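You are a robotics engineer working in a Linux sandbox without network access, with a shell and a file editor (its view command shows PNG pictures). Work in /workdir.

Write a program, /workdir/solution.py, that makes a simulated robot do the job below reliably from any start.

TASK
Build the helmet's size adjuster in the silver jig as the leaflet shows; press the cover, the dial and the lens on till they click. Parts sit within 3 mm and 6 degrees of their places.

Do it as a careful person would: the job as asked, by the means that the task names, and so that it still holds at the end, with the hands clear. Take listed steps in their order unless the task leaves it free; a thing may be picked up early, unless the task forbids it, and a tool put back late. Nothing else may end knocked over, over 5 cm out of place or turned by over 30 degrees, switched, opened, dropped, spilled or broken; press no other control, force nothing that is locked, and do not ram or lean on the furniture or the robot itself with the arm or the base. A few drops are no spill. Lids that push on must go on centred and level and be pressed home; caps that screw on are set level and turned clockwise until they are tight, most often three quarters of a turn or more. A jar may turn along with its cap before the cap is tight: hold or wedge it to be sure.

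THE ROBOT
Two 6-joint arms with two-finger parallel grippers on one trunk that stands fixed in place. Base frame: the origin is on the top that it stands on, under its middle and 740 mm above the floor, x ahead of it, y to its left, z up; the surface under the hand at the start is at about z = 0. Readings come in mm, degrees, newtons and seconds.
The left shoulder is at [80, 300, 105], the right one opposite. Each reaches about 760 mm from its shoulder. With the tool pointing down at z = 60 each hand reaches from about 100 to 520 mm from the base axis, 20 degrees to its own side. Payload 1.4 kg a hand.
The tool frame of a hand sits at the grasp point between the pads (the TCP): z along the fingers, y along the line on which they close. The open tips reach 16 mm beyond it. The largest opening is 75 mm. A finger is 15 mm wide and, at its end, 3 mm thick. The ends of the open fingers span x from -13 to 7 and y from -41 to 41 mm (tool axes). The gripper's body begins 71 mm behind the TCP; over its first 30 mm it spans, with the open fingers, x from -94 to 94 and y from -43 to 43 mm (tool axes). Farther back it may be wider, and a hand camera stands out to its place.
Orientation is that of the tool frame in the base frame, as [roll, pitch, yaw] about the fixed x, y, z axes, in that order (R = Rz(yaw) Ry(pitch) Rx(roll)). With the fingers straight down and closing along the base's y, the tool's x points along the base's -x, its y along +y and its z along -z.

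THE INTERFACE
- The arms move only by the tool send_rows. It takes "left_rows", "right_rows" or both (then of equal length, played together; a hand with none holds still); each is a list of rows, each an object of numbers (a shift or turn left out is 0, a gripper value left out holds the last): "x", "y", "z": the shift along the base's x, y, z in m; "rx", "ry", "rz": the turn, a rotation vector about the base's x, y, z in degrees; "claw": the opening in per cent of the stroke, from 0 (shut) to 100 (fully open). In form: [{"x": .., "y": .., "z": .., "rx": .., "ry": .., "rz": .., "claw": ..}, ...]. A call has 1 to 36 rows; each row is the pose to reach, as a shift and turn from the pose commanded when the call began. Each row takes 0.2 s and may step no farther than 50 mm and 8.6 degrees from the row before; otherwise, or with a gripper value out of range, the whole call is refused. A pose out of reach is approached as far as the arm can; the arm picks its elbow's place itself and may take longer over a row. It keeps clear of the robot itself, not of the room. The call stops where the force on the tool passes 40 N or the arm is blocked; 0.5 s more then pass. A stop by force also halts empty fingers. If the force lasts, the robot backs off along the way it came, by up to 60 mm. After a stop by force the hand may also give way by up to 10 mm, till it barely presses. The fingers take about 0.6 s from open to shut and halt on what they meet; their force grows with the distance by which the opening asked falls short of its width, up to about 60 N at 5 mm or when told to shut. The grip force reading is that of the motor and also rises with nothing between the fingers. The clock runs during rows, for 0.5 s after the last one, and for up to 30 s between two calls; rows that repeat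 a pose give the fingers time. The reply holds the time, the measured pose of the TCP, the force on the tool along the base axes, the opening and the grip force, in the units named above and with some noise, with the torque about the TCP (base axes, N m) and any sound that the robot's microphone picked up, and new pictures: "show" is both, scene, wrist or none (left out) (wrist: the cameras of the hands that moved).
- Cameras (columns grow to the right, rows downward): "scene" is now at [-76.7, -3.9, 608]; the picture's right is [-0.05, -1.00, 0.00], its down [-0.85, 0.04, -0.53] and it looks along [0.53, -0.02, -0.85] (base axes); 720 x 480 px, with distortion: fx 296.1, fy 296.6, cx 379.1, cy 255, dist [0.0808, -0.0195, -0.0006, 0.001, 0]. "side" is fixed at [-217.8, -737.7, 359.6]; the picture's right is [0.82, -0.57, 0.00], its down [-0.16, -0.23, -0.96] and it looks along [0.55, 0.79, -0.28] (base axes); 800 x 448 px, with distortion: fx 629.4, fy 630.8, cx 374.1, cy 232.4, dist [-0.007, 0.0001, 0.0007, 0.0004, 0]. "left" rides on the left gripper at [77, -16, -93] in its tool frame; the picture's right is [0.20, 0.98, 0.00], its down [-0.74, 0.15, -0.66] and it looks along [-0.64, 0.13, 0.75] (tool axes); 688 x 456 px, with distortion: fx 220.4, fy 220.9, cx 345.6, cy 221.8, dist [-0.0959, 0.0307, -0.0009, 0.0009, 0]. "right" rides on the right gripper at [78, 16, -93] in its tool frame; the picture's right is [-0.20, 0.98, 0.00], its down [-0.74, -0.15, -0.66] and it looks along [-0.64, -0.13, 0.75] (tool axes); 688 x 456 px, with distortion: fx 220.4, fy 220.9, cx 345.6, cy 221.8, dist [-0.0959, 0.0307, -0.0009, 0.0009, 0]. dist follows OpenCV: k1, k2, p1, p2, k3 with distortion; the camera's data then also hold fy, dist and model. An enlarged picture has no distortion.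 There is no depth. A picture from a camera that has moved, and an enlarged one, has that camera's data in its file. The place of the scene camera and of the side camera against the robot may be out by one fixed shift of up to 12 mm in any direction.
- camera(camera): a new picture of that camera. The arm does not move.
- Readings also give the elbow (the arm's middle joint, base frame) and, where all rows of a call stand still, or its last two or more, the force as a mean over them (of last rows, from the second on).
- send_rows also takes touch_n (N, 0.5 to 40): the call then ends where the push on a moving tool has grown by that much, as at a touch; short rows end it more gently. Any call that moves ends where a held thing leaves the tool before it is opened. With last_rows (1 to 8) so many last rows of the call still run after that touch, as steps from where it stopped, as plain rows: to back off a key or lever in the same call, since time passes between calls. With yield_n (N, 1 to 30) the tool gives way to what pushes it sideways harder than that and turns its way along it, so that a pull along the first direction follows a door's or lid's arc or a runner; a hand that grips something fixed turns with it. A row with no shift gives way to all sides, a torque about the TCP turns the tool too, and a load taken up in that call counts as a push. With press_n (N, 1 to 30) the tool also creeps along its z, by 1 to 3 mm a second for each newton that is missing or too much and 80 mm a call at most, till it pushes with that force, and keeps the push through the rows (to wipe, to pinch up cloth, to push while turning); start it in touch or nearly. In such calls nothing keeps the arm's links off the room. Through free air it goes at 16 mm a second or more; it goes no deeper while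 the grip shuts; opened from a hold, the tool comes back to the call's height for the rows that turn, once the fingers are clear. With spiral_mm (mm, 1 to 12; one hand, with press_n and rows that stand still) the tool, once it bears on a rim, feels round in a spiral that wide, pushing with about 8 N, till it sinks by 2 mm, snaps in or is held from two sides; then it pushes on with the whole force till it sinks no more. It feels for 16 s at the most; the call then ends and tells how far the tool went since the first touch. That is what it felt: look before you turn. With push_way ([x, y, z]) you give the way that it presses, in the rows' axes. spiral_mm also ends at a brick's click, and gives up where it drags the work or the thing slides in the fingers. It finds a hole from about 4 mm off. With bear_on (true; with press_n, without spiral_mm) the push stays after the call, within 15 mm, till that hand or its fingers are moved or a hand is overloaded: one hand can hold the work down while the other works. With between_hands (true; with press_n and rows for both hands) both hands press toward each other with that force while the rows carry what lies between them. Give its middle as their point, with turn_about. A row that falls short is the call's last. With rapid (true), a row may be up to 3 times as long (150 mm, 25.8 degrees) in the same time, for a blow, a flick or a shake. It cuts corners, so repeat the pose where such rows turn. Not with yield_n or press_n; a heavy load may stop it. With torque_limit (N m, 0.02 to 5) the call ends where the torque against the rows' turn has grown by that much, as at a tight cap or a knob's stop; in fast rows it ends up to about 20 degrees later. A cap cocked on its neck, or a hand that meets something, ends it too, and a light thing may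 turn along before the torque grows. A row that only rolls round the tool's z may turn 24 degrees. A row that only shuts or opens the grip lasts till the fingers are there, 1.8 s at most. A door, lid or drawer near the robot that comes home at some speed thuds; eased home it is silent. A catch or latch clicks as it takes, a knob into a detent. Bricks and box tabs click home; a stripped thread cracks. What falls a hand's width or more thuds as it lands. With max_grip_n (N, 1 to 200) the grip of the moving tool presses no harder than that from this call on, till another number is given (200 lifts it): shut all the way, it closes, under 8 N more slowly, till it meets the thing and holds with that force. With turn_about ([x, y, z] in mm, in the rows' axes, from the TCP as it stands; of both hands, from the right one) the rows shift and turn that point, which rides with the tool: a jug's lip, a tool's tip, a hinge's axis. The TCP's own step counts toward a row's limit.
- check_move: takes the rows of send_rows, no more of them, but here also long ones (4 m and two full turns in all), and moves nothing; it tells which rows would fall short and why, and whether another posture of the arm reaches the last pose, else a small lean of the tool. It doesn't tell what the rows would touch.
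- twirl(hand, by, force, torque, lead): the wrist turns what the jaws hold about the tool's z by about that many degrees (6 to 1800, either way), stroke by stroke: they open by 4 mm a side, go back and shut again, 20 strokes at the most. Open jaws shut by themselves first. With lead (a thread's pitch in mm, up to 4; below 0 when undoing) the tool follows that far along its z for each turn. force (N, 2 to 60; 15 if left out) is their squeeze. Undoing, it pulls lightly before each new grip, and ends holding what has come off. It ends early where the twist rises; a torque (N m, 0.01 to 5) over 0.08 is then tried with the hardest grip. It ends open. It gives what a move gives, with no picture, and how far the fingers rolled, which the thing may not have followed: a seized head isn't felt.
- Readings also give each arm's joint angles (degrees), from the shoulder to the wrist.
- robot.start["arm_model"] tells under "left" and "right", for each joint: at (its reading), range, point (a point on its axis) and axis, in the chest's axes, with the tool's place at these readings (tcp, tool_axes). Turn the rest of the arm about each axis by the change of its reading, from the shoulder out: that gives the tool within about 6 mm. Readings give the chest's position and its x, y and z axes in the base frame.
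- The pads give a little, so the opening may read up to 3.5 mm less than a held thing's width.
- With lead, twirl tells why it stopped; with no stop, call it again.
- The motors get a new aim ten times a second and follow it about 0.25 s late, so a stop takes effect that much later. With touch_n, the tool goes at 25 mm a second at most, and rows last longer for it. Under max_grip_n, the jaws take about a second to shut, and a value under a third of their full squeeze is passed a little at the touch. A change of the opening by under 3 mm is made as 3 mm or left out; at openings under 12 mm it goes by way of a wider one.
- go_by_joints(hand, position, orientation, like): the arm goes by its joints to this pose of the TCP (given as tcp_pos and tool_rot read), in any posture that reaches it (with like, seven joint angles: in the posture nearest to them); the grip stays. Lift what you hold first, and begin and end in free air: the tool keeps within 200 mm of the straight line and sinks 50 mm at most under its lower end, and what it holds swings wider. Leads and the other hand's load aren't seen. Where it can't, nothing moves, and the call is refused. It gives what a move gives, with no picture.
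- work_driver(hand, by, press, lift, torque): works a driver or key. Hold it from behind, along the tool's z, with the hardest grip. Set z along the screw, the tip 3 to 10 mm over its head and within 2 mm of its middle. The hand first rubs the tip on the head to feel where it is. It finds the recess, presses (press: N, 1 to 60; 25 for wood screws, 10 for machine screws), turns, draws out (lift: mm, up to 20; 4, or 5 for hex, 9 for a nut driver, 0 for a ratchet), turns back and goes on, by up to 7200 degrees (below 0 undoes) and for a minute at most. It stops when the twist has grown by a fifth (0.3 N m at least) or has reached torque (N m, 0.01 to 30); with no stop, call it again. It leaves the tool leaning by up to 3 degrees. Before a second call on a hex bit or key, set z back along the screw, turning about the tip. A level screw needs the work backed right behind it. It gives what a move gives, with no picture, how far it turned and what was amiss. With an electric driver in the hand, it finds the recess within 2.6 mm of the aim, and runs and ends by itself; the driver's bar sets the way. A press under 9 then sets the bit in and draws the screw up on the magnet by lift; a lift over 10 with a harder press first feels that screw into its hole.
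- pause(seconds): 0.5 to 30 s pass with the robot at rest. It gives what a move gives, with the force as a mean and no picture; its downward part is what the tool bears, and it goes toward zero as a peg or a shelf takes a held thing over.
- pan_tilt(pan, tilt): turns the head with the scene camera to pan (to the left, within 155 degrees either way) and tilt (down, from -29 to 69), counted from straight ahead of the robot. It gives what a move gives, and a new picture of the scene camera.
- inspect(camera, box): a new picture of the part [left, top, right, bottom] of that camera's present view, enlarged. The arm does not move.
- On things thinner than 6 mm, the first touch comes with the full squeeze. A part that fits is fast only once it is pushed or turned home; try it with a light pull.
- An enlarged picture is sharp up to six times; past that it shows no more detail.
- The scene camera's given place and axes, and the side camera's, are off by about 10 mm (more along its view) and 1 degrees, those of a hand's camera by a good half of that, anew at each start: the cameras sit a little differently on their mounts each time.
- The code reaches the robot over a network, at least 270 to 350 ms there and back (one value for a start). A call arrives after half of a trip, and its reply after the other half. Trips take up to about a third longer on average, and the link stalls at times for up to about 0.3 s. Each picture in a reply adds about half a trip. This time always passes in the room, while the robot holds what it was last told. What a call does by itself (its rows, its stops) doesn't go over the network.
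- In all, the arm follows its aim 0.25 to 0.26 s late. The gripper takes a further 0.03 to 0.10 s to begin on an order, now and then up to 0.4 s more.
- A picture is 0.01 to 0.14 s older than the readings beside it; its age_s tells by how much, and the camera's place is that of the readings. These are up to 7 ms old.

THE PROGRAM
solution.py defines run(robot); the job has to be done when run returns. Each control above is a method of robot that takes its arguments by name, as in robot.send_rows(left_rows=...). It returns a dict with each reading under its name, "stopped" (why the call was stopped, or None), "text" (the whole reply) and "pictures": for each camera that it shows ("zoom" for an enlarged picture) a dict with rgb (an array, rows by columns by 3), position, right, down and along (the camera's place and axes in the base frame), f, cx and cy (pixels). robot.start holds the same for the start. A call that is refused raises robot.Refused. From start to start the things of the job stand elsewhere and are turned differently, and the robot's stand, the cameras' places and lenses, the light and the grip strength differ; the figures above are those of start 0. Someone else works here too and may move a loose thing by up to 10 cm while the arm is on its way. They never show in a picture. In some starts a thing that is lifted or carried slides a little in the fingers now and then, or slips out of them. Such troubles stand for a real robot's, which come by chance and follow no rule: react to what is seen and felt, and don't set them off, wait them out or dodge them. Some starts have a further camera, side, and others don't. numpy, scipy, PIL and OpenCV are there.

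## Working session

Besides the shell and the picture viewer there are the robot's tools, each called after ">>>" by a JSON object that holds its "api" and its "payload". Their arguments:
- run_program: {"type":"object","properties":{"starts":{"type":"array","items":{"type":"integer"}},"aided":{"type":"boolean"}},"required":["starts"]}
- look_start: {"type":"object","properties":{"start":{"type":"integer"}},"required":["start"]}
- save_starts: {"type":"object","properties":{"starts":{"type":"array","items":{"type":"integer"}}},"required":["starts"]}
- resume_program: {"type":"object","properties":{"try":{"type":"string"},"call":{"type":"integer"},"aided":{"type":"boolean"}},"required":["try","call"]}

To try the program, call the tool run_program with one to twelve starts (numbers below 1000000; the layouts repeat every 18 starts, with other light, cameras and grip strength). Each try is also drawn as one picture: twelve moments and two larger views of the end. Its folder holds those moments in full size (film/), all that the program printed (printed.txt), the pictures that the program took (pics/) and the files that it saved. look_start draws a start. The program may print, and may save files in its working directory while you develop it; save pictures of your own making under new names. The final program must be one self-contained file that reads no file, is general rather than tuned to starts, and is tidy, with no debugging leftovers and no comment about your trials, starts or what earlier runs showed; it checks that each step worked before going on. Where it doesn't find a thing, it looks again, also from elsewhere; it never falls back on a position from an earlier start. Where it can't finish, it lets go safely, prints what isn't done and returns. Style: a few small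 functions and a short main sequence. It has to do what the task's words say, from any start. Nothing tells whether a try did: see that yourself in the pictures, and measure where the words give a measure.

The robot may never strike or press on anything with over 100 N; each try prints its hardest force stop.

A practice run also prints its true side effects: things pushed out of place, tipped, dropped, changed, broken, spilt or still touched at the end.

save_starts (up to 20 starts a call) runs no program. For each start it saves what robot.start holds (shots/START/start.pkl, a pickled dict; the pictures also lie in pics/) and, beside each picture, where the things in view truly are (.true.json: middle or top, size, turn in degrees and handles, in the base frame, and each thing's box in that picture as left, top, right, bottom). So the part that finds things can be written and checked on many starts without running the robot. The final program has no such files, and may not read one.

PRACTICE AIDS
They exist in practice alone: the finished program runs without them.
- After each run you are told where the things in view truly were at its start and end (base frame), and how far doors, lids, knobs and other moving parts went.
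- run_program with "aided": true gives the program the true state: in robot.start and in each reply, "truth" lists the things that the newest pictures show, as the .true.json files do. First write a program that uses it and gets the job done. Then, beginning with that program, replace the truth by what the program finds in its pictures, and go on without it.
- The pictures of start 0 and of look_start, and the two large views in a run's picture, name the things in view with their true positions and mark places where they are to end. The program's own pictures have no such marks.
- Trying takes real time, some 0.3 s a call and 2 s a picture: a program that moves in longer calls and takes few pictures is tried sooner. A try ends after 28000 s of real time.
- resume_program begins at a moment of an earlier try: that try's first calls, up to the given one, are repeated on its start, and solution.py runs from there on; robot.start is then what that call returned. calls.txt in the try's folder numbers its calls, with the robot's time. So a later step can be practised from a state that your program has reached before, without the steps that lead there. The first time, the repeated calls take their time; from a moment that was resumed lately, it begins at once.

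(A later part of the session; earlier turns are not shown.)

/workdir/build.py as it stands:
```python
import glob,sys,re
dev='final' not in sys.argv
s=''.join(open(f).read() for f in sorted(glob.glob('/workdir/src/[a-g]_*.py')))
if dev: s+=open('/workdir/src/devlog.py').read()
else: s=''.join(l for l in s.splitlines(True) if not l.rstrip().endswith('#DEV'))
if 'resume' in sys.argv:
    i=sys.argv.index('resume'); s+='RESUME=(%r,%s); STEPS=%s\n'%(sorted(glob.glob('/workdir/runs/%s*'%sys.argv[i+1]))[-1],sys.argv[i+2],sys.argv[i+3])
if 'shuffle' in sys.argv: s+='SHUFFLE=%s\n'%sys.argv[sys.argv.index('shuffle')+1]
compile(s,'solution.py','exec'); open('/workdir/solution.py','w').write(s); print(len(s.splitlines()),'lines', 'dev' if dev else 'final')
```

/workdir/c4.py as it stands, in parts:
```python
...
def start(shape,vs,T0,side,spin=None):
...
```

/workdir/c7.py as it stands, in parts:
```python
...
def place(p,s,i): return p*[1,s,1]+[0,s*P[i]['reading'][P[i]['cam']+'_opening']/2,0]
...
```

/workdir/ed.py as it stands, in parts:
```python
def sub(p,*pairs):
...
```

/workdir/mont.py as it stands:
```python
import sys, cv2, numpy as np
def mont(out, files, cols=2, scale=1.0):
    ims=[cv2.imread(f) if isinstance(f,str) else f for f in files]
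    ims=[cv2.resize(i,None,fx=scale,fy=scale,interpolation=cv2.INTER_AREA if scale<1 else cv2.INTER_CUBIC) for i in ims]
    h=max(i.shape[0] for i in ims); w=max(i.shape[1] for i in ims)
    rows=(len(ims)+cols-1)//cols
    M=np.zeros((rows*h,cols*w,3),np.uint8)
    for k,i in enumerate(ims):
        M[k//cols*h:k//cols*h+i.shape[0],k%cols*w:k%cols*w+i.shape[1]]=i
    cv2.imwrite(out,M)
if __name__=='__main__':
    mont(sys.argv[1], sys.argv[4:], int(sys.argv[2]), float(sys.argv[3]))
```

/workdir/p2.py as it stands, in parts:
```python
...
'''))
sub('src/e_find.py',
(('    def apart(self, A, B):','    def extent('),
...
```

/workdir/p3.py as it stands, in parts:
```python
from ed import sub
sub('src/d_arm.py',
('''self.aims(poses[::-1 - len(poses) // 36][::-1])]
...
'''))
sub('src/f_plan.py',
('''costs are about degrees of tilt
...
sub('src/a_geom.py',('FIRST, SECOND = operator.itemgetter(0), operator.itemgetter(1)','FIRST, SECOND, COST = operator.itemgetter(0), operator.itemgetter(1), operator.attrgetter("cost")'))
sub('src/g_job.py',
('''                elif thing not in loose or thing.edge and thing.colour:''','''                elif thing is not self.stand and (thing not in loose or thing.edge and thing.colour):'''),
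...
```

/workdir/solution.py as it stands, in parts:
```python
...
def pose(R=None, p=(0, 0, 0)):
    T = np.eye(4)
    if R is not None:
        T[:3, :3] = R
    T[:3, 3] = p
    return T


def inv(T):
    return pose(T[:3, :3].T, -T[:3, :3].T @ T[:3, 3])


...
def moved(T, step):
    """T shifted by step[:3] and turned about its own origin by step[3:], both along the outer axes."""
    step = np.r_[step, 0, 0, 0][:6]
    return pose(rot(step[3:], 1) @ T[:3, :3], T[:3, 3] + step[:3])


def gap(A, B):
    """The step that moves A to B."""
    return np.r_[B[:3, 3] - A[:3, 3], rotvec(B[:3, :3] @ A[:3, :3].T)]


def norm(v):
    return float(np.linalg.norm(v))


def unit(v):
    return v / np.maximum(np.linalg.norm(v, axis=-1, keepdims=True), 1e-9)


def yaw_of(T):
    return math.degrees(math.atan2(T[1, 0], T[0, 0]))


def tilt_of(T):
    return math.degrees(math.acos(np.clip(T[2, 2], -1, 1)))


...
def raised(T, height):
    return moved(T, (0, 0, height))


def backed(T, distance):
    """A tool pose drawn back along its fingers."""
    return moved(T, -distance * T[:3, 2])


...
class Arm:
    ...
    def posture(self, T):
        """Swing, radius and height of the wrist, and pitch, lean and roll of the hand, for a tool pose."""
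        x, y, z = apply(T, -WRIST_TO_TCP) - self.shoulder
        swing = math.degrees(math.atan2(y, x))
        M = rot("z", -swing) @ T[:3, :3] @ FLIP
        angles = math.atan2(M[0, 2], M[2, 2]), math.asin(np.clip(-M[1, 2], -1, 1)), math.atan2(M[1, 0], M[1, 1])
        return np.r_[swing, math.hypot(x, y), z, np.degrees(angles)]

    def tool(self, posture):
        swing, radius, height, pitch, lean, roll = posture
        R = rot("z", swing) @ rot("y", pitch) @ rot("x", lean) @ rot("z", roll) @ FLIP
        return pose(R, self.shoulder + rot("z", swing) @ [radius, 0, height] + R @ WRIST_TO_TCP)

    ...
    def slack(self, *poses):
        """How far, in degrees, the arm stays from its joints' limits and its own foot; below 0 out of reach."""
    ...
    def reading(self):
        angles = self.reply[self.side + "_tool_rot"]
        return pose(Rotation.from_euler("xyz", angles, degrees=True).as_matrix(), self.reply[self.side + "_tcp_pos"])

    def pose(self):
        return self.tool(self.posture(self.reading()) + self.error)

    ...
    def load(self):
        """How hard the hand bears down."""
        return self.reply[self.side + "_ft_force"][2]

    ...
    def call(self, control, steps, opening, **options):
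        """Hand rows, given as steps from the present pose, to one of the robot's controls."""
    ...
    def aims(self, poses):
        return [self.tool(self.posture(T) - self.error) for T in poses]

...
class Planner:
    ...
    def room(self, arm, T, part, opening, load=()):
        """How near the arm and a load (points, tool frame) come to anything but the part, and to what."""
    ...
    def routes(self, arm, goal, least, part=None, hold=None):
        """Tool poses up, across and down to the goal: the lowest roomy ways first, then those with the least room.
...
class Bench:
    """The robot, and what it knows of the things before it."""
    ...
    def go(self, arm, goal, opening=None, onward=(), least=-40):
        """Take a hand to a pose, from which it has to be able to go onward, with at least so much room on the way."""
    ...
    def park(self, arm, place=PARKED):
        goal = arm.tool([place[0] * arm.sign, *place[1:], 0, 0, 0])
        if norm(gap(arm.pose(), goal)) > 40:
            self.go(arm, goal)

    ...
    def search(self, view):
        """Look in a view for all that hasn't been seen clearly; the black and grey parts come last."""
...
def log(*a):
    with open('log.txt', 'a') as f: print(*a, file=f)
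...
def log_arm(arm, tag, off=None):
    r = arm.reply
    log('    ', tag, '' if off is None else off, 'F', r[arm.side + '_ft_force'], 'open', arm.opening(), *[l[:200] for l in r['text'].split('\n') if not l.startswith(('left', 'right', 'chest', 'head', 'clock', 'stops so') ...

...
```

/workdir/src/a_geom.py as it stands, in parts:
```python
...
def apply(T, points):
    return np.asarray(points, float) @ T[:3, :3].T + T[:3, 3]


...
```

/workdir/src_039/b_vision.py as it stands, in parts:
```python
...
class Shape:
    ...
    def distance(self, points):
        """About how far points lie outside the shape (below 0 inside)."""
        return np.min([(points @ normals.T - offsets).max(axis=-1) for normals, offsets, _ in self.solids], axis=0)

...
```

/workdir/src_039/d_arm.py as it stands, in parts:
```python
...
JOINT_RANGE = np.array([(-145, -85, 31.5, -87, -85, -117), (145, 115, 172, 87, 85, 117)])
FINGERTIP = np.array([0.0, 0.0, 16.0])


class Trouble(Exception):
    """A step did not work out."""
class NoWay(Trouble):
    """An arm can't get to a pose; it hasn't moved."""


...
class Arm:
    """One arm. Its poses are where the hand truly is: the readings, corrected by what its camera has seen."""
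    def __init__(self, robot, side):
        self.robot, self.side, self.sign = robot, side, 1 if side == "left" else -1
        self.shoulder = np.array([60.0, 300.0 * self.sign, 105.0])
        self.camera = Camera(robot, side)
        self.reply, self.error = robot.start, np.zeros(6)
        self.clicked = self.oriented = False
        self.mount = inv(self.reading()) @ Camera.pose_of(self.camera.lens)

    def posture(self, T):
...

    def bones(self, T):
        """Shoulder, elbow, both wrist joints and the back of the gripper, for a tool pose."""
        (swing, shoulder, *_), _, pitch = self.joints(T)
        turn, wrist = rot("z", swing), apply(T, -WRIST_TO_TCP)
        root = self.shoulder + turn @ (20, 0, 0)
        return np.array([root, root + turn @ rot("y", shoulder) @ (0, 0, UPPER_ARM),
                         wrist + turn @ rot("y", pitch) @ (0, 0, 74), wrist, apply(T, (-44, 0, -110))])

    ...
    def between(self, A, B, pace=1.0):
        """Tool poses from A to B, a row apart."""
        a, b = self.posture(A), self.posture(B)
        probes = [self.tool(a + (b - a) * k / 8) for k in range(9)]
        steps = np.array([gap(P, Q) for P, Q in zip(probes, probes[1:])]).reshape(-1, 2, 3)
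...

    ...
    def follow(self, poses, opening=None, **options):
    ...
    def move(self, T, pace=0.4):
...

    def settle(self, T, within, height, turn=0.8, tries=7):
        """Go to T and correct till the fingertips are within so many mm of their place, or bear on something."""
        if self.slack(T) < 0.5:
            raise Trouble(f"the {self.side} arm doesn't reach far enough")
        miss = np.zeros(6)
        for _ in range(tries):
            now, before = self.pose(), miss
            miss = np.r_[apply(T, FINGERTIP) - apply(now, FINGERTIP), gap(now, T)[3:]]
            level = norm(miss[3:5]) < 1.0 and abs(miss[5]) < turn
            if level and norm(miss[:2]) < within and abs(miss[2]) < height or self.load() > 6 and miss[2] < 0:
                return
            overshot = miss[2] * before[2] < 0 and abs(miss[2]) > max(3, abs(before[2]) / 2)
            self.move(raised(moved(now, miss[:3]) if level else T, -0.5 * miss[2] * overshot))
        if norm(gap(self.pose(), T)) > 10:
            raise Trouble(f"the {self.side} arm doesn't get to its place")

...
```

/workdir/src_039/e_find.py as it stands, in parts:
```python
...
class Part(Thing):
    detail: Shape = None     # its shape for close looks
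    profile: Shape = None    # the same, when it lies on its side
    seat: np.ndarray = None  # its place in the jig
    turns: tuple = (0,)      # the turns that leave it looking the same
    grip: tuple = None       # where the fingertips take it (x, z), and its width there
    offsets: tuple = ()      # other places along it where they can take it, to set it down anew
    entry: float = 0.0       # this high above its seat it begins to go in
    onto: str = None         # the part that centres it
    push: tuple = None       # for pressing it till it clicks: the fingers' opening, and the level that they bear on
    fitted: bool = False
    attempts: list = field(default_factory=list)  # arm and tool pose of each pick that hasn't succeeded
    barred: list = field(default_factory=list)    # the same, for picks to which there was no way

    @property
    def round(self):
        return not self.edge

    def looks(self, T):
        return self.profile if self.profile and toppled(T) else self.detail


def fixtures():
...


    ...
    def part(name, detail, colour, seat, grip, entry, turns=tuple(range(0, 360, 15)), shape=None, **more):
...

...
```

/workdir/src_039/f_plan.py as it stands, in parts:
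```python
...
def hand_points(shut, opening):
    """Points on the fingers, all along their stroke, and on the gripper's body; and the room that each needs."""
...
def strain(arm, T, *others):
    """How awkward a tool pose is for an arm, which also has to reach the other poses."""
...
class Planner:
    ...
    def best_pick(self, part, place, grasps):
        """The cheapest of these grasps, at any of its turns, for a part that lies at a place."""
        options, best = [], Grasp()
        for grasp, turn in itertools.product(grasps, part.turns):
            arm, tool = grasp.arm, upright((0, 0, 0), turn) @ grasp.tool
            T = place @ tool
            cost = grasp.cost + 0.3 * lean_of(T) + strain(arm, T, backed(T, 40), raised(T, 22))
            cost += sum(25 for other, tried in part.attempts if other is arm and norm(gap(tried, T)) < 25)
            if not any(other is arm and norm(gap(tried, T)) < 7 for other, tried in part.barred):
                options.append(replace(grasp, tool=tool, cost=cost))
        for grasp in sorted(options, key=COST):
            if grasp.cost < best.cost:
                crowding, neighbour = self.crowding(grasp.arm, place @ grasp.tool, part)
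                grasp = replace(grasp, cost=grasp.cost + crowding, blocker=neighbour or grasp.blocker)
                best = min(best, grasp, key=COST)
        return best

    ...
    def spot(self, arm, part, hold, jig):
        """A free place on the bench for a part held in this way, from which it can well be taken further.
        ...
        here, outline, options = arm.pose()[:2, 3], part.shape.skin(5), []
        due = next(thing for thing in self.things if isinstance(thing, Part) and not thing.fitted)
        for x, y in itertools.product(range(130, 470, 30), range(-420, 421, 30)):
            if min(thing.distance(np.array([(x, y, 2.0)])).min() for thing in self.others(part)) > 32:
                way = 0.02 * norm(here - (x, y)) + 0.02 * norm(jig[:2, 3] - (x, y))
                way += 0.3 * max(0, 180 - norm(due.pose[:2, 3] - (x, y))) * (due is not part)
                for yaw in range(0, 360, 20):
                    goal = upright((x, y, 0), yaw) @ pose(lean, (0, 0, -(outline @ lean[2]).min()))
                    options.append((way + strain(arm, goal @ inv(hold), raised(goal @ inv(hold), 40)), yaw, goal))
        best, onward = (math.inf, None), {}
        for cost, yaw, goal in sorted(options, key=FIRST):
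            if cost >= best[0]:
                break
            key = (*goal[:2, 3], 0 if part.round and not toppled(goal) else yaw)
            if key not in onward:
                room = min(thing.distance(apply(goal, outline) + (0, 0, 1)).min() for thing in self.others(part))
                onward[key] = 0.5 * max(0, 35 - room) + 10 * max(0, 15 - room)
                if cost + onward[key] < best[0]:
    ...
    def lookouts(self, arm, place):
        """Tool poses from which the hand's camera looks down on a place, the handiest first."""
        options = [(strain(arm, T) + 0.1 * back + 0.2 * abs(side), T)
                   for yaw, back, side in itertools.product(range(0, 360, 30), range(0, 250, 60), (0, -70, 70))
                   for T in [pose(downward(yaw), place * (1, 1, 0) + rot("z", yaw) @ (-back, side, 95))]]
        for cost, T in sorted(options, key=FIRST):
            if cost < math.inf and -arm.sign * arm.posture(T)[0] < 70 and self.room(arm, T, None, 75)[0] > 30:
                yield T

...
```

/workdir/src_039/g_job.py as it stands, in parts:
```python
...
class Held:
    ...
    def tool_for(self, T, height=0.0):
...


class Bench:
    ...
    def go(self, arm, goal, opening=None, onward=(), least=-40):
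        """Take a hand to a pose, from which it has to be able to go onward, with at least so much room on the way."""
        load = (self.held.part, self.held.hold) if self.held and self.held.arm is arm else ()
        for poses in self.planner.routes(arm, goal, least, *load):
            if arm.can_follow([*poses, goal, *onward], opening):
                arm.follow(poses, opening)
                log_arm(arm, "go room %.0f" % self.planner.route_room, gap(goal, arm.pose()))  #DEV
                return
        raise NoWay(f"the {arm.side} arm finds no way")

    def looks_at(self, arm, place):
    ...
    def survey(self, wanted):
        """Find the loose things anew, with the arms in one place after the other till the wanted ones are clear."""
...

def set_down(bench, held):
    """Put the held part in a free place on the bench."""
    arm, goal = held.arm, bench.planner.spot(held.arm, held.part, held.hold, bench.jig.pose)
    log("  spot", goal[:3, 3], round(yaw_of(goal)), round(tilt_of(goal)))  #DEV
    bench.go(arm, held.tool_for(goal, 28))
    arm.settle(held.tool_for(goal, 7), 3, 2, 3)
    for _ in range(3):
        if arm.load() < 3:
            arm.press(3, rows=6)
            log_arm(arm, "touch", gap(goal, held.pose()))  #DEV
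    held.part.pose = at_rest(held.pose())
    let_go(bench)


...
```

```bash
cd /workdir && python build.py && cat >> solution.py <<'E'

def run(robot):
    st = pickle.load(open('/workdir/runs/040_start208/ov/start.pkl', 'rb'))
    now = robot.start
    robot.start = st
    bench = Bench(robot)
    arm = bench.arms[0]; arm.reply = now; bench.arms[1].reply = now
    print(arm.posture(arm.pose()), arm.slack(arm.pose()), bench.planner.room(arm, arm.pose(), None, 50)[0])
    goal = arm.tool([120, 280, 180, 0, 0, 0])
    for poses in bench.planner.routes(arm, goal, -60):
        steps = [gap(arm.reading(), T) for T in arm.aims(poses[::-1 - len(poses) // 36][::-1])]
        for before, step in zip(steps, steps[1:]):
            step[3:] -= 360 * unit(step[3:]) * (norm(step[3:] - before[3:]) > 180)
        print(len(poses), bench.planner.route_room, arm.posture(poses[1]), arm.call(robot.check_move, steps, None)['text'][:330])
    for k in range(0, 12): print(k, arm.posture(poses[k]), poses[k][:3, 3])
E
```

```text
1840 lines dev
```

>>> {"api": "resume_program", "payload": {"try": "039_start208", "call": 249}}

```text
start 208: the program ran to its end; ended at 404 s after 13 calls; force stops 0; side effects: none; picture: runs/043_start208/film.png
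truly, at the start (base frame, mm): adjuster housing middle [347.0, 62.0, 13.0], turned 116.0 degrees; toothed band middle [182.0, 35.0, 16.0], turned 67.0 degrees; toothed band middle [366.0, 266.0, 19.0], turned -79.0 degrees; pinion middle [375.0, -398.0, 12.0], turned 6.0 degrees; ratchet ring middle [305.0, -270.0, 18.0], turned -90.0 degrees; brass spacer middle [305.0, -330.0, 17.0], turned -90.0 degrees; lamp board middle [426.0, -401.0, 5.0], turned 167.0 degrees; adjuster cover middle [123.0, 53.0, 5.0], turned -6.0 degrees; ribbed dial middle [60.0, -111.0, 10.0], turned 57.0 degrees; lamp lens middle [209.0, -205.0, 6.0], turned -13.0 degrees; leaflet middle [494.0, -124.0, 133.0], turned -91.0 degrees
truly, at the end (base frame, mm): adjuster housing middle [240.0, 10.0, 25.0], turned 90.0 degrees; toothed band middle [241.0, 61.0, 22.0], turned -90.0 degrees; toothed band middle [240.0, -40.0, 25.0], turned 89.0 degrees; pinion middle [241.0, 10.0, 27.0], turned 70.0 degrees; ratchet ring middle [305.0, -270.0, 18.0], turned -90.0 degrees; brass spacer middle [305.0, -330.0, 17.0], turned -90.0 degrees; lamp board middle [426.0, -401.0, 5.0], turned 167.0 degrees; adjuster cover middle [127.0, 118.0, 5.0], turned 180.0 degrees; ribbed dial middle [60.0, -111.0, 10.0], turned 57.0 degrees; lamp lens middle [209.0, -205.0, 6.0], turned -13.0 degrees
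 left hand would fall short: row 1, 2, 3, 4, 5, 6, 7, 8, 9, 10, 11, 12, 13, 14, 15, 16, 17, 18, 19, 20 (row 1: the arm would meet the robot's body; short by 22.0 mm and 10.0 degrees; another posture of the arm reaches the last pose)
47 -14.10712066576729 [-117.8  204.8  125.2   17.6   28.4  -57.6] left hand would fall short: row 3, 4, 5, 6, 7, 8, 9, 10, 11, 12, 13, 14, 15, 16, 17, 18, 19, 20, 21, 22, 23, 24 (row 3: the arm would meet the robot's body; short by 17.0 mm and 7.0 degrees; another posture of the arm reaches the last pose)
45 -15.54692380532255 [-117.8  204.8  115.5   17.6   28.4  -57.6] left hand would fall short: row 3, 4, 5, 6, 7, 8, 9, 10, 11, 12, 13, 14, 15, 16, 17, 18, 19, 20, 21, 22, 23 (row 3: the arm would meet the robot's body; short by 38.0 mm and 14.0 degrees; another posture of the arm reaches the last pose)
43 -16.18663140289908 [-111.8  230.0   87.1   17.1   27.7  -56.2] left hand would fall short: row 2, 3, 4, 5, 6, 7, 8, 9, 10, 11, 12, 13, 14, 15, 16, 17, 18, 19, 20, 21, 22 (row 2: the arm would meet the robot's body; short by 32.0 mm and 12.0 degrees; another posture of the arm reaches the last pose)
44 -16.18663140289908 [-117.8  230.0   90.5   17.6   28.4  -57.6] left hand would fall short: row 2, 3, 4, 5, 6, 7, 8, 9, 10, 11, 12, 13, 14, 15, 16, 17, 18, 19, 20, 21, 22 (row 2: the arm would meet the robot's body; short by 32.0 mm and 12.0 degrees; another posture of the arm reaches the last pose)
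44 -50 [-111.8  190.0   87.1   17.1   27.7  -56.2] every row is in reach
45 -50 [-117.8  190.0   90.5   17.6   28.4  -57.6] every row is in reach
46 -50 [-117.8  204.8  115.5   17.6   28.4  -57.6] every row is in reach
48 -50 [-117.8  204.8  125.2   17.6   28.4  -57.6] every row is in reach
0 [-117.8  204.8  105.0   17.6   28.4  -57.6] [ 92.0 120.9  94.5]
1 [-117.8  204.8  125.2   17.6   28.4  -57.6] [ 92.0 120.9 114.7]
2 [-117.8  204.8  145.5   17.6   28.4  -57.6] [ 92.0 120.9 135.0]
3 [-117.8  190.0  145.5   17.6   28.4  -57.6] [ 98.9 134.0 135.0]
4 [-111.8  190.0  146.8   17.1   27.7  -56.2] [114.1 140.2 134.5]
5 [-105.9  190.0  148.0   16.7   27.0  -54.7] [128.4 147.7 134.0]
6 [-99.9 190.0 149.3  16.2  26.3 -53.3] [141.7 156.3 133.5]
7 [-94.0 190.0 150.6  15.8  25.6 -51.8] [153.9 166.1 133.0]
8 [-88.1 190.0 151.8  15.4  24.9 -50.4] [164.9 176.7 132.5]
9 [-82.1 190.0 153.1  14.9  24.1 -49.0] [174.7 188.2 132.0]
10 [-76.2 190.0 154.4  14.5  23.4 -47.5] [183.3 200.3 131.6]
11 [-70.2 190.0 155.7  14.0  22.7 -46.1] [190.6 212.9 131.1]
```

```bash
cd /workdir && grep -h "CHECK" runs/03[0-8]*/log.txt | sed -E 's/.*\(row [0-9]+: ([^;]*);.*/\1/' | sort | uniq -c; grep -c CHECK runs/03[0-8]*/log.txt | grep -v ":0"; grep -h "CHECK" runs/03[0-8]*/log.txt | cut -c1-200 | sed 's/  */ /g' | head -60
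```

```text
      2 joint 4 at its end (1 is at the shoulder)
    944 the arm would meet the robot's body
runs/030_start100/log.txt:834
runs/030_start94/log.txt:21
runs/030_start99/log.txt:2
runs/031_start112/log.txt:21
runs/031_start117/log.txt:2
runs/032_start1012/log.txt:20
runs/032_start1017/log.txt:2
runs/033_start130/log.txt:20
runs/034_start135/log.txt:2
runs/037_start148/log.txt:20
runs/038_start153/log.txt:2
 CHECK 2 [-85.9 454.0 86.3 -1.8 -0.4 100.9] left hand would fall short: row 1, 2 (row 1: the arm would meet the robot's body; short by 29.0 mm and 2.0 degrees; no clear posture reaches the last po
 CHECK 9 [-85.8 458.6 116.5 -1.8 -0.4 94.6] left hand would fall short: row 6, 7, 8, 9 (row 6: the arm would meet the robot's body; short by 17.0 mm and 0.0 degrees; no clear posture reaches the l
 CHECK 14 [-85.8 458.6 116.5 -1.8 -0.4 94.6] left hand would fall short: row 11, 12, 13, 14 (row 11: the arm would meet the robot's body; short by 14.0 mm and 0.0 degrees; no clear posture reaches
 CHECK 4 [-85.8 458.6 116.5 -1.8 -0.4 94.6] left hand would fall short: row 1, 2, 3, 4 (row 1: the arm would meet the robot's body; short by 13.0 mm and 7.0 degrees; no clear posture reaches the l
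 CHECK 6 [-85.8 458.6 116.5 -1.8 -0.4 94.6] left hand would fall short: row 3, 4, 5, 6 (row 3: the arm would meet the robot's body; short by 16.0 mm and 0.0 degrees; no clear posture reaches the l
 CHECK 12 [-85.8 458.6 116.5 -1.8 -0.4 94.6] left hand would fall short: row 4, 5, 6, 7, 8, 9, 10, 11, 12 (row 4: the arm would meet the robot's body; short by 40.0 mm and 0.0 degrees; no clear po
 CHECK 14 [-85.8 458.6 116.5 -1.8 -0.4 94.6] left hand would fall short: row 5, 6, 11, 12, 13, 14 (row 5: the arm would meet the robot's body; short by 39.0 mm and 0.0 degrees; no clear posture re
 CHECK 20 [-85.8 458.6 116.5 -1.8 -0.4 94.6] left hand would fall short: row 5, 6, 7, 8, 9, 10, 17, 18, 19, 20 (row 5: the arm would meet the robot's body; short by 27.0 mm and 0.0 degrees; no cle
 CHECK 18 [-85.8 458.6 116.5 -1.8 -0.4 94.6] left hand would fall short: row 4, 5, 6, 7, 8, 9, 10, 11, 12, 13, 14, 15, 16, 17, 18 (row 4: the arm would meet the robot's body; short by 40.0 mm and 
 CHECK 18 [-85.8 458.6 116.5 -1.8 -0.4 94.6] left hand would fall short: row 5, 6, 7, 8, 9, 10, 15, 16, 17, 18 (row 5: the arm would meet the robot's body; short by 35.0 mm and 0.0 degrees; no cle
 CHECK 16 [-85.8 458.6 116.5 -1.8 -0.4 94.6] left hand would fall short: row 4, 5, 6, 7, 8, 9, 10, 11, 12, 13, 14, 15, 16 (row 4: the arm would meet the robot's body; short by 38.0 mm and 0.0 degr
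 CHECK 23 [-85.8 458.6 116.5 -1.8 -0.4 94.6] left hand would fall short: row 8, 9, 10, 11, 20, 21, 22, 23 (row 8: the arm would meet the robot's body; short by 11.0 mm and 0.0 degrees; no clear po
 CHECK 22 [-85.8 458.6 116.5 -1.8 -0.4 94.6] left hand would fall short: row 5, 6, 7, 8, 9, 10, 11, 12, 19, 20, 21, 22 (row 5: the arm would meet the robot's body; short by 29.0 mm and 0.0 degrees
 CHECK 16 [-85.8 458.6 116.5 -1.8 -0.4 94.6] left hand would fall short: row 5, 6, 13, 14, 15, 16 (row 5: the arm would meet the robot's body; short by 34.0 mm and 0.0 degrees; no clear posture re
 CHECK 20 [-85.8 458.6 116.5 -1.8 -0.4 94.6] left hand would fall short: row 5, 6, 7, 8, 9, 10, 11, 12, 17, 18, 19, 20 (row 5: the arm would meet the robot's body; short by 37.0 mm and 0.0 degrees
 CHECK 25 [-85.8 458.6 116.5 -1.8 -0.4 94.6] left hand would fall short: row 8, 9, 10, 11, 12, 13, 22, 23, 24, 25 (row 8: the arm would meet the robot's body; short by 14.0 mm and 0.0 degrees; no 
 CHECK 19 [-85.8 458.6 116.5 -1.8 -0.4 94.6] left hand would fall short: row 16, 17, 18, 19 (row 16: the arm would meet the robot's body; short by 15.0 mm and 0.0 degrees; no clear posture reaches
 CHECK 9 [-86.1 447.4 116.1 -1.8 -0.4 109.9] left hand would fall short: row 6, 7, 8, 9 (row 6: the arm would meet the robot's body; short by 17.0 mm and 0.0 degrees; no clear posture reaches the l
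 CHECK 14 [-86.1 447.4 116.1 -1.8 -0.4 109.9] left hand would fall short: row 11, 12, 13, 14 (row 11: the arm would meet the robot's body; short by 17.0 mm and 0.0 degrees; no clear posture reaches
 CHECK 5 [-86.1 447.4 116.1 -1.8 -0.4 109.9] left hand would fall short: row 1, 2, 3, 4, 5 (row 1: the arm would meet the robot's body; short by 7.0 mm and 5.0 degrees; no clear posture reaches the
 CHECK 7 [-86.1 447.4 116.1 -1.8 -0.4 109.9] left hand would fall short: row 4, 5, 6, 7 (row 4: the arm would meet the robot's body; short by 16.0 mm and 0.0 degrees; no clear posture reaches the l
 CHECK 13 [-86.1 447.4 116.1 -1.8 -0.4 109.9] left hand would fall short: row 4, 5, 6, 7, 8, 9, 10, 11, 12, 13 (row 4: the arm would meet the robot's body; short by 40.0 mm and 0.0 degrees; no clea
 CHECK 15 [-86.1 447.4 116.1 -1.8 -0.4 109.9] left hand would fall short: row 5, 6, 7, 12, 13, 14, 15 (row 5: the arm would meet the robot's body; short by 39.0 mm and 0.0 degrees; no clear posture
 CHECK 21 [-86.1 447.4 116.1 -1.8 -0.4 109.9] left hand would fall short: row 5, 6, 7, 8, 9, 10, 11, 12, 13, 18, 19, 20, 21 (row 5: the arm would meet the robot's body; short by 37.0 mm and 0.0 deg
 CHECK 17 [-86.1 447.4 116.1 -1.8 -0.4 109.9] left hand would fall short: row 4, 5, 6, 7, 8, 9, 10, 11, 12, 13, 14, 15, 16, 17 (row 4: the arm would meet the robot's body; short by 38.0 mm and 0.0 
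 CHECK 19 [-86.1 447.4 116.1 -1.8 -0.4 109.9] left hand would fall short: row 5, 6, 7, 8, 9, 10, 11, 16, 17, 18, 19 (row 5: the arm would meet the robot's body; short by 35.0 mm and 0.0 degrees; no
 CHECK 20 [-86.1 447.4 116.1 -1.8 -0.4 109.9] left hand would fall short: row 5, 6, 7, 8, 9, 10, 11, 17, 18, 19, 20 (row 5: the arm would meet the robot's body; short by 27.0 mm and 0.0 degrees; no
 CHECK 23 [-86.1 447.4 116.1 -1.8 -0.4 109.9] left hand would fall short: row 8, 9, 10, 11, 20, 21, 22, 23 (row 8: the arm would meet the robot's body; short by 11.0 mm and 0.0 degrees; no clear po
 CHECK 22 [-86.1 447.4 116.1 -1.8 -0.4 109.9] left hand would fall short: row 5, 6, 7, 8, 9, 10, 11, 12, 13, 19, 20, 21, 22 (row 5: the arm would meet the robot's body; short by 29.0 mm and 0.0 deg
 CHECK 19 [-86.1 447.4 116.1 -1.8 -0.4 109.9] left hand would fall short: row 4, 5, 6, 7, 8, 9, 10, 11, 12, 13, 14, 15, 16, 17, 18, 19 (row 4: the arm would meet the robot's body; short by 40.0 mm 
 CHECK 16 [-86.1 447.4 116.1 -1.8 -0.4 109.9] left hand would fall short: row 5, 6, 7, 13, 14, 15, 16 (row 5: the arm would meet the robot's body; short by 34.0 mm and 0.0 degrees; no clear posture
 CHECK 25 [-86.1 447.4 116.1 -1.8 -0.4 109.9] left hand would fall short: row 8, 9, 10, 11, 12, 13, 22, 23, 24, 25 (row 8: the arm would meet the robot's body; short by 14.0 mm and 0.0 degrees; no 
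 CHECK 19 [-86.1 447.4 116.1 -1.8 -0.4 109.9] left hand would fall short: row 16, 17, 18, 19 (row 16: the arm would meet the robot's body; short by 16.0 mm and 0.0 degrees; no clear posture reaches
 CHECK 30 [-96.6 462.5 117.0 -1.8 -0.1 -89.5] left hand would fall short: row 26, 27, 28, 29, 30 (row 26: the arm would meet the robot's body; short by 6.0 mm and 7.0 degrees; no clear posture reac
 CHECK 32 [-96.6 462.5 117.0 -1.8 -0.1 -89.5] left hand would fall short: row 29, 30, 31, 32 (row 29: the arm would meet the robot's body; short by 15.0 mm and 0.0 degrees; no clear posture reaches
 CHECK 35 [-96.6 462.5 117.0 -1.8 -0.1 -89.5] left hand would fall short: row 12, 13, 14, 15, 16, 17, 18, 19, 20, 21, 22, 23, 24, 25, 26, 27, 28, 29, 30, 31, 32, 33, 34, 35 (row 12: the arm would m
 CHECK 23 [-96.6 462.5 117.0 -1.8 -0.1 -89.5] left hand would fall short: row 3, 4, 5, 6, 7, 8, 9, 10, 11, 12, 13, 14, 15, 16, 17, 18, 19, 20, 21, 22, 23 (row 3: the arm would meet the robot's body
 CHECK 22 [-96.6 462.5 117.0 -1.8 -0.1 -89.5] left hand would fall short: row 3, 4, 5, 6, 7, 8, 9, 10, 11, 12, 13, 14, 15, 16, 17, 18, 19, 20, 21, 22 (row 3: the arm would meet the robot's body; sh
 CHECK 20 [-96.6 462.5 117.0 -1.8 -0.1 -89.5] left hand would fall short: row 3, 4, 5, 6, 7, 8, 9, 10, 11, 12, 13, 14, 15, 16, 17, 18, 19, 20 (row 3: the arm would meet the robot's body; short by 4
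 CHECK 20 [-96.6 462.5 117.0 -1.8 -0.1 -89.5] left hand would fall short: row 6, 7, 8, 9, 10, 11, 12, 13, 14, 15, 16, 17, 18, 19, 20 (row 6: the arm would meet the robot's body; short by 4.0 mm and
 CHECK 21 [-96.6 462.5 117.0 -1.8 -0.1 -89.5] left hand would fall short: row 3, 4, 5, 6, 7, 8, 9, 10, 11, 12, 13, 14, 15, 16, 17, 18, 19, 20, 21 (row 3: the arm would meet the robot's body; short 
 CHECK 21 [-96.6 462.5 117.0 -1.8 -0.1 -89.5] left hand would fall short: row 2, 3, 4, 5, 6, 7, 8, 9, 10, 11, 12, 13, 14, 15, 16, 17, 18, 19, 20, 21 (row 2: the arm would meet the robot's body; sho
 CHECK 25 [-96.6 462.5 117.0 -1.8 -0.1 -89.5] left hand would fall short: row 5, 6, 7, 8, 9, 10, 11, 12, 13, 14, 15, 16, 17, 18, 19, 20, 21, 22, 23, 24, 25 (row 5: the arm would meet the robot's bo
 CHECK 21 [-96.6 462.5 117.0 -1.8 -0.1 -89.5] left hand would fall short: row 3, 4, 5, 6, 7, 8, 9, 10, 11, 12, 13, 14, 15, 16, 17, 18, 19, 20, 21 (row 3: the arm would meet the robot's body; short 
 CHECK 23 [-96.6 462.5 117.0 -1.8 -0.1 -89.5] left hand would fall short: row 5, 6, 7, 8, 9, 10, 11, 12, 13, 14, 15, 16, 17, 18, 19, 20, 21, 22, 23 (row 5: the arm would meet the robot's body; shor
 CHECK 8 [-85.8 470.1 116.8 -1.8 -0.4 79.7] left hand would fall short: row 5, 6, 7, 8 (row 5: the arm would meet the robot's body; short by 17.0 mm and 0.0 degrees; no clear posture reaches the l
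 CHECK 11 [-85.8 470.1 116.8 -1.8 -0.4 79.7] left hand would fall short: row 8, 9, 10, 11 (row 8: the arm would meet the robot's body; short by 16.0 mm and 0.0 degrees; no clear posture reaches th
 CHECK 6 [-85.8 470.1 116.8 -1.8 -0.4 79.7] left hand would fall short: row 1, 2, 3, 4, 5, 6 (row 1: the arm would meet the robot's body; short by 4.0 mm and 7.0 degrees; no clear posture reaches 
 CHECK 16 [-85.8 470.1 116.8 -1.8 -0.4 79.7] left hand would fall short: row 13, 14, 15, 16 (row 13: the arm would meet the robot's body; short by 15.0 mm and 0.0 degrees; no clear posture reaches
 CHECK 22 [-85.8 470.1 116.8 -1.8 -0.4 79.7] left hand would fall short: row 5, 6, 7, 8, 9, 10, 11, 12, 19, 20, 21, 22 (row 5: the arm would meet the robot's body; short by 27.0 mm and 0.0 degrees
 CHECK 20 [-85.8 470.1 116.8 -1.8 -0.4 79.7] left hand would fall short: row 4, 5, 6, 7, 8, 9, 10, 11, 12, 13, 14, 15, 16, 17, 18, 19, 20 (row 4: the arm would meet the robot's body; short by 40.0
 CHECK 22 [-85.8 470.1 116.8 -1.8 -0.4 79.7] left hand would fall short: row 5, 6, 7, 8, 9, 10, 11, 12, 13, 14, 19, 20, 21, 22 (row 5: the arm would meet the robot's body; short by 37.0 mm and 0.0
 CHECK 15 [-85.8 470.1 116.8 -1.8 -0.4 79.7] left hand would fall short: row 4, 5, 6, 7, 8, 9, 10, 11, 12, 13, 14, 15 (row 4: the arm would meet the robot's body; short by 40.0 mm and 0.0 degrees;
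 CHECK 18 [-85.8 470.1 116.8 -1.8 -0.4 79.7] left hand would fall short: row 4, 5, 6, 7, 8, 9, 10, 11, 12, 13, 14, 15, 16, 17, 18 (row 4: the arm would meet the robot's body; short by 38.0 mm and 
 CHECK 16 [-85.8 470.1 116.8 -1.8 -0.4 79.7] left hand would fall short: row 5, 6, 7, 8, 13, 14, 15, 16 (row 5: the arm would meet the robot's body; short by 39.0 mm and 0.0 degrees; no clear post
 CHECK 20 [-85.8 470.1 116.8 -1.8 -0.4 79.7] left hand would fall short: row 5, 6, 7, 8, 9, 10, 11, 12, 17, 18, 19, 20 (row 5: the arm would meet the robot's body; short by 35.0 mm and 0.0 degrees
 CHECK 24 [-85.8 470.1 116.8 -1.8 -0.4 79.7] left hand would fall short: row 5, 6, 7, 8, 9, 10, 11, 12, 13, 14, 21, 22, 23, 24 (row 5: the arm would meet the robot's body; short by 29.0 mm and 0.0
 CHECK 24 [-85.8 470.1 116.8 -1.8 -0.4 79.7] left hand would fall short: row 8, 9, 10, 11, 12, 13, 14, 21, 22, 23, 24 (row 8: the arm would meet the robot's body; short by 11.0 mm and 0.0 degrees;
 CHECK 18 [-85.8 470.1 116.8 -1.8 -0.4 79.7] left hand would fall short: row 5, 6, 7, 8, 15, 16, 17, 18 (row 5: the arm would meet the robot's body; short by 34.0 mm and 0.0 degrees; no clear post
 CHECK 26 [-85.8 470.1 116.8 -1.8 -0.4 79.7] left hand would fall short: row 8, 9, 10, 11, 12, 13, 14, 15, 16, 23, 24, 25, 26 (row 8: the arm would meet the robot's body; short by 14.0 mm and 0.0 
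```

```bash
cd /workdir && python build.py && cat >> solution.py <<'E'

def run(robot):
    import re
    bench = Bench(robot)
    rng = np.random.default_rng(1); out = []
    for arm in bench.arms:
        bench.go(arm, arm.tool([-40 * arm.sign, 300, 130, 0, 0, 0]))
        n = 0
        while n < 250:
            p = np.array([-45 * arm.sign, rng.uniform(190, 480), rng.uniform(55, 170), rng.uniform(-35, 35), rng.uniform(-35, 35), rng.uniform(-115, 115)])
            if arm.slack(arm.tool(p)) < 2 or arm.tool(p)[2, 3] < 12: continue
            n += 1
            ps = [p] + [np.r_[-s * arm.sign, p[1:]] for s in np.arange(62, 130, 2)]
            steps = [gap(arm.reading(), arm.tool(q)) for q in ps]
            for before, step in zip(steps, steps[1:]):
                step[3:] -= 360 * unit(step[3:]) * (norm(step[3:] - before[3:]) > 180)
            text = arm.call(robot.check_move, steps, 50)['text']
            m = re.search(r'\(row (\d+): ([^;]*)', text)
            out.append((arm.side, ps, int(m.group(1)) if m else None, m.group(2) if m else ''))
        bench.park(arm)
    pickle.dump(out, open('mast.pkl', 'wb'))
E
```

```text
1840 lines dev
```

>>> {"api": "run_program", "payload": {"starts": [208]}}

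```text
start 208: the program ran to its end; ended at 185 s after 509 calls; force stops 0; side effects: none; picture: runs/044_start208/film.png
truly, at the start (base frame, mm): adjuster housing middle [347.0, 62.0, 13.0], turned 116.0 degrees; toothed band middle [182.0, 35.0, 16.0], turned 67.0 degrees; toothed band middle [366.0, 266.0, 19.0], turned -79.0 degrees; pinion middle [375.0, -398.0, 12.0], turned 6.0 degrees; ratchet ring middle [305.0, -270.0, 18.0], turned -90.0 degrees; brass spacer middle [305.0, -330.0, 17.0], turned -90.0 degrees; lamp board middle [426.0, -401.0, 5.0], turned 167.0 degrees; adjuster cover middle [123.0, 53.0, 5.0], turned -6.0 degrees; ribbed dial middle [60.0, -111.0, 10.0], turned 57.0 degrees; lamp lens middle [209.0, -205.0, 6.0], turned -13.0 degrees; leaflet middle [494.0, -124.0, 133.0], turned -91.0 degrees
truly, at the end (base frame, mm): adjuster housing middle [347.0, 62.0, 13.0], turned 116.0 degrees; toothed band middle [182.0, 35.0, 16.0], turned 67.0 degrees; toothed band middle [366.0, 266.0, 19.0], turned -79.0 degrees; pinion middle [375.0, -398.0, 12.0], turned 6.0 degrees; ratchet ring middle [305.0, -270.0, 18.0], turned -90.0 degrees; brass spacer middle [305.0, -330.0, 17.0], turned -90.0 degrees; lamp board middle [426.0, -401.0, 5.0], turned 167.0 degrees; adjuster cover middle [123.0, 53.0, 5.0], turned -6.0 degrees; ribbed dial middle [60.0, -111.0, 10.0], turned 57.0 degrees; lamp lens middle [209.0, -205.0, 6.0], turned -13.0 degrees
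```

```bash
cd /workdir && cat devv.py | head -50; cat > t56.py <<'E'
from devv import *
import pickle
D = pickle.load(open('runs/044_start208/mast.pkl','rb'))
start = pickle.load(open('runs/040_start208/ov/start.pkl','rb'))
class R: pass
r=R(); r.start=start
arms={s:Arm(r,s) for s in ('left','right')}
stand=fixtures()[0]
def parts_room(arm,T):
    points, margins = hand_points(0, 50)
    bones = arm.bones(T)
    limbs = np.linspace(bones[1:-1], bones[2:], 4).reshape(-1, 3)
    a=(stand.distance(apply(T,points)+(0,0,3))-margins).min(); b=(stand.distance(limbs)-50).min()
    return a,b
rows=[]
for side,ps,k,why in D:
    arm=arms[side]
    if k is None:
        rr=[min(parts_room(arm,arm.tool(p))) for p in ps]
        rows.append(('free',min(rr),0,0,ps[0])); continue
    if k<=2: continue
    a,b=parts_room(arm,arm.tool(ps[k-1]))
    rows.append(('hit',min(a,b),a,b,ps[k-1]))
h=sorted([x for x in rows if x[0]=='hit'],key=lambda x:-x[1])
print(len(h), np.percentile([x[1] for x in h],[0,5,25,50,75,95,100]))
for x in h[:40]: print('%.0f %.0f %.0f'%x[1:4],x[4])
print(sorted(round(x[1]) for x in rows if x[0]=='free'))
E
python t56.py
```

```text
import pickle,sys,time,inspect,glob,json,os
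for _f in sorted(glob.glob('/workdir/src/[a-g]_*.py')): exec(compile(open(_f).read(),_f,'exec'))
from mont import mont
np.set_printoptions(precision=2, suppress=True, linewidth=200)
def campose(p):
    R=np.c_[p['right'], p['down'], p['along']]
    return pose(Rotation.from_matrix(R).as_matrix(), p['position'])
def readpose(r, side):
    return pose(Rotation.from_euler("xyz", r[side + "_tool_rot"], degrees=True).as_matrix(), r[side + "_tcp_pos"])
def undist(p,f=None):
    if 'dist' not in p: return p
    K=np.array([[p['f'],0,p['cx']],[0,p['fy'],p['cy']],[0,0,1]])
    K2=K.copy(); K2[1,1]=K2[0,0]
    return dict(p,rgb=cv2.undistort(p['rgb'],K,np.array(p['dist']),None,K2))
def draw(view, items, scale=1, crop=None, gain=1, text=''):
    im=cv2.resize(np.clip(view.rgb[:,:,::-1].astype(np.float32)*gain,0,255).astype(np.uint8),None,fx=scale,fy=scale,interpolation=cv2.INTER_CUBIC)
    allp=[]
    for shape,T in items:
        p,t=view.visible(shape,T)
        if len(p)==0: continue
        px=view.project(apply(T,p))[0]
        best=view.match(apply(T,p),t@T[:3,:3].T,1.0)[3]
        allp.append(px)
        for u,b in zip(px,best):
            c=tuple(int(round(x)) for x in (u+.5)*scale-.5)
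            cv2.circle(im,c,1 if scale>=1 else 0,(0,255,0) if b>.4 else (0,0,255),-1)
    if crop and allp:
        a=np.vstack(allp)*scale; lo=np.maximum(a.min(0)-crop,0).astype(int); hi=(a.max(0)+crop).astype(int)
        im=im[lo[1]:hi[1],lo[0]:hi[0]].copy()
    if text: cv2.putText(im,text,(5,20),0,.6,(0,255,255),2)
    return im
def flat_dims(fn):
    d={}
    for k,p in inspect.signature(fn).parameters.items():
        if isinstance(p.default,tuple):
            for i,v in enumerate(p.default): d['%s.%d'%(k,i)]=v
        else: d[k]=p.default
    return d
def builder_of(fn):
    def b(d):
        kw={}
        for k,v in d.items():
            if '.' in k: kw[k.split('.')[0]]=kw.get(k.split('.')[0],())+(v,)
            else: kw[k]=v
        return fn(**kw)
    return b
def bundle(fn, free, views, poses, doubt, spreads=(3,2,1.5,1.5,1,1,1,1), pd=1.0, priors=None, d=None):
    """views[i] (a view or list) sees shape at poses[i]; refines dims."""
    builder=builder_of(fn); d=dict(flat_dims(fn),**(d or {})); d0=dict(d); poses=list(poses); priors=list(poses) if priors is None else priors; n=len(free)
    for sp in spreads:
492 [-55.21 -38.77 -26.73 -16.24  -7.    11.13  30.79]
31 31 40 [-76.   236.83  96.54  24.43 -10.87 -59.12]
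29 29 40 [-80.   479.68  89.46  -2.2    8.92  42.18]
29 29 45 [-80.   398.04  86.78 -25.61 -31.78 -74.79]
27 27 61 [ 78.   391.49  75.36 -33.13   3.82 -80.52]
27 27 60 [ 76.   466.05  59.86   9.58  16.53 -73.57]
24 24 41 [-82.   448.8  106.3   -5.11 -24.38 -91.45]
23 23 30 [-84.   459.59 155.45 -25.51  20.43  40.33]
22 22 30 [-82.   469.74  83.24 -25.47  17.13  40.72]
21 27 21 [106.   196.4  112.63  12.88 -25.35 -73.93]
21 21 41 [ 80.   477.63  95.08   4.     3.94 -77.54]
21 21 49 [ 84.   417.17  89.52 -21.96  22.13  73.5 ]
18 18 63 [-74.   476.14  99.9   -0.2  -22.38  73.94]
18 18 39 [-82.   469.9  131.92  -2.45   5.1   79.47]
18 18 32 [-82.   207.94  65.69  32.42  17.74 -37.29]
17 17 45 [ 84.   445.91  80.73   3.2   32.65  52.92]
14 14 42 [-78.   472.5   74.57   7.96 -32.3  -93.91]
14 14 30 [-82.   474.27  72.02   9.22 -20.57 -37.98]
14 14 39 [-84.   403.05  67.   -30.76 -13.06 -94.45]
13 13 13 [-88.   458.91 137.83 -19.    -2.14 -35.37]
12 12 49 [ 84.   439.95  79.28 -22.18 -20.94 -50.43]
12 12 54 [ 82.   418.85  72.76 -23.04  18.73  96.61]
12 12 45 [  80.    390.59   56.62  -28.72    4.99 -105.92]
12 12 45 [ 76.   464.28  68.72 -31.52  17.91 -16.7 ]
11 11 33 [-92.   429.1  140.78 -26.12  21.44  76.19]
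11 11 45 [ 76.   478.86  97.78 -14.27  17.62  -4.2 ]
11 11 29 [ -84.    467.25   64.63  -12.94   15.37 -106.88]
11 11 75 [  78.    428.76  102.44   -6.58   13.94 -101.1 ]
10 10 18 [-106.    211.81  165.73    2.8    19.17    6.72]
10 19 10 [ 92.   384.55  98.69 -23.56   4.59  81.27]
10 16 10 [-106.    213.79  161.58    8.56  -26.83  -88.97]
9 9 23 [-80.   457.38 102.7  -32.61 -22.33 -48.81]
9 9 25 [-92.   421.69 130.43 -32.14  -1.29 -72.22]
8 24 8 [104.   211.55 140.97  10.38 -24.52 -66.79]
7 7 39 [-76.   473.65  97.29 -17.38 -27.24 -14.67]
7 7 22 [-84.   390.49  75.54  -7.26 -34.59 -54.63]
6 6 36 [-80.   448.59 103.21 -16.46 -33.61 -48.59]
6 6 28 [ 80.   214.39  77.01 -22.39  -1.38 -39.36]
6 6 28 [-86.   409.91  96.38   9.91  -8.33 -27.26]
5 5 15 [-78.   287.9  105.32 -14.17 -12.55  -8.72]
5 5 38 [-70.   260.97  80.02 -11.94 -26.22  -6.62]
[-33, -10, -4, 5, 8]
```

```bash
cd /workdir && python - <<'E'
from ed import sub
sub('src/d_arm.py',
('''        self.clicked = self.oriented = False
''','''        self.clicked = self.oriented = False
        self.trail = []  # the poses of the ways that it has gone
'''),
('''    def bones(self, T):
''','''    def inward(self, T):
        """How far the arm is swung toward the mast, in degrees."""
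        return -self.sign * self.posture(T)[0]

    def bones(self, T):
'''),
('''    def settle(self, T, within''','''    def back_out(self):
        """Go back along the way that it came, till it is no longer beside the mast. Returns whether it moved."""
        way = [self.pose()]
        while self.trail and self.inward(way[-1]) > BESIDE_MAST:
            way += self.between(way[-1], self.trail.pop(), 1.05)
        self.follow(way[1:])
        return len(way) > 1

    def settle(self, T, within'''),
('''FINGERTIP = np.array([0.0, 0.0, 16.0])
''','''FINGERTIP = np.array([0.0, 0.0, 16.0])
BESIDE_MAST = 70  # an arm that is swung farther inward may meet the mast
'''))
sub('src/f_plan.py',
('''-arm.sign * arm.posture(T)[0] < 70 and''','''arm.inward(T) < BESIDE_MAST and'''),
('''                    options.append((way + strain(arm, goal @ inv(hold), raised(goal @ inv(hold), 40)), yaw, goal))
''','''                    T = goal @ inv(hold)
                    if not part.barred_to(arm, T, 45):
                        cost = way + strain(arm, T, raised(T, 40)) + 0.5 * max(0, arm.inward(T) - BESIDE_MAST)
                        options.append((cost, yaw, goal))
'''),
('''            if not any(other is arm and norm(gap(tried, T)) < 7 for other, tried in part.barred):
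''','''            if not part.barred_to(arm, T, 7):
'''))
sub('src/e_find.py',
('''    barred: list = field(default_factory=list)    # the same, for picks to which there was no way
''','''    barred: list = field(default_factory=list)    # the same, for picks and places to which there was no way
'''),
('''    def looks(self, T):
''','''    def barred_to(self, arm, T, within):
        return any(other is arm and norm(gap(tried, T)) < within for other, tried in self.barred)

    def looks(self, T):
'''))
sub('src/g_job.py',
('''                arm.follow(poses, opening)
                log_arm(arm, "go room %.0f" % self.planner.route_room, gap(goal, arm.pose()))  #DEV
                return
        raise NoWay(f"the {arm.side} arm finds no way")
''','''                arm.trail += poses
                arm.follow(poses, opening)
                log_arm(arm, "go room %.0f" % self.planner.route_room, gap(goal, arm.pose()))  #DEV
                return
        if not arm.back_out():
            raise NoWay(f"the {arm.side} arm finds no way")
        log("  BACKED OUT", arm.posture(arm.pose()))  #DEV
        self.go(arm, goal, opening, onward, least)
'''),
('''def set_down(bench, held):
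    """Put the held part in a free place on the bench."""
    arm, goal = held.arm, bench.planner.spot(held.arm, held.part, held.hold, bench.jig.pose)
    log("  spot", goal[:3, 3], round(yaw_of(goal)), round(tilt_of(goal)))  #DEV
    bench.go(arm, held.tool_for(goal, 28))
''','''def carry_aside(bench, held):
    """Take the held part over the best free place to which there is a way. Returns that place."""
    for _ in range(12):
        goal = bench.planner.spot(held.arm, held.part, held.hold, bench.jig.pose)
        log("  spot", goal[:3, 3], round(yaw_of(goal)), round(tilt_of(goal)))  #DEV
        T = held.tool_for(goal)
        try:
            bench.go(held.arm, raised(T, 28), onward=[T, backed(T, 32)])
            return goal
        except NoWay:
            held.part.barred.append((held.arm, T))
    raise Trouble(f"there is no way to a free place for the {held.part.name}")


def set_down(bench, held):
    """Put the held part in a free place on the bench."""
    arm, goal = held.arm, carry_aside(bench, held)
'''))
sub('src/d_arm.py',('''    """An arm can't get to a pose; it hasn't moved."""''','''    """An arm can't get to a pose."""'''))
E
python build.py && cat >> solution.py <<'E'

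def run(robot):
    bench = Bench(robot)
    bench.survey(bench.things)
    arm = bench.arms[0]
    P = lambda p, r: pose(Rotation.from_euler("xyz", r, degrees=True).as_matrix(), p)
    bench.go(arm, P((128, 56, 60), (180, 32, 174)), 45) if 0 else None
    bench.go(arm, P((121.6, 120.2, 55.9), (-178.5, -32.1, 0.7)), 45)
    print(arm.posture(arm.pose()))
    arm.move(P((92, 120.9, 74.2), (-179.2, -33, -0.1)))
    print(arm.posture(arm.pose()))
    bench.park(arm)
    print(arm.posture(arm.pose()))
E
```

```text
1876 lines dev
```

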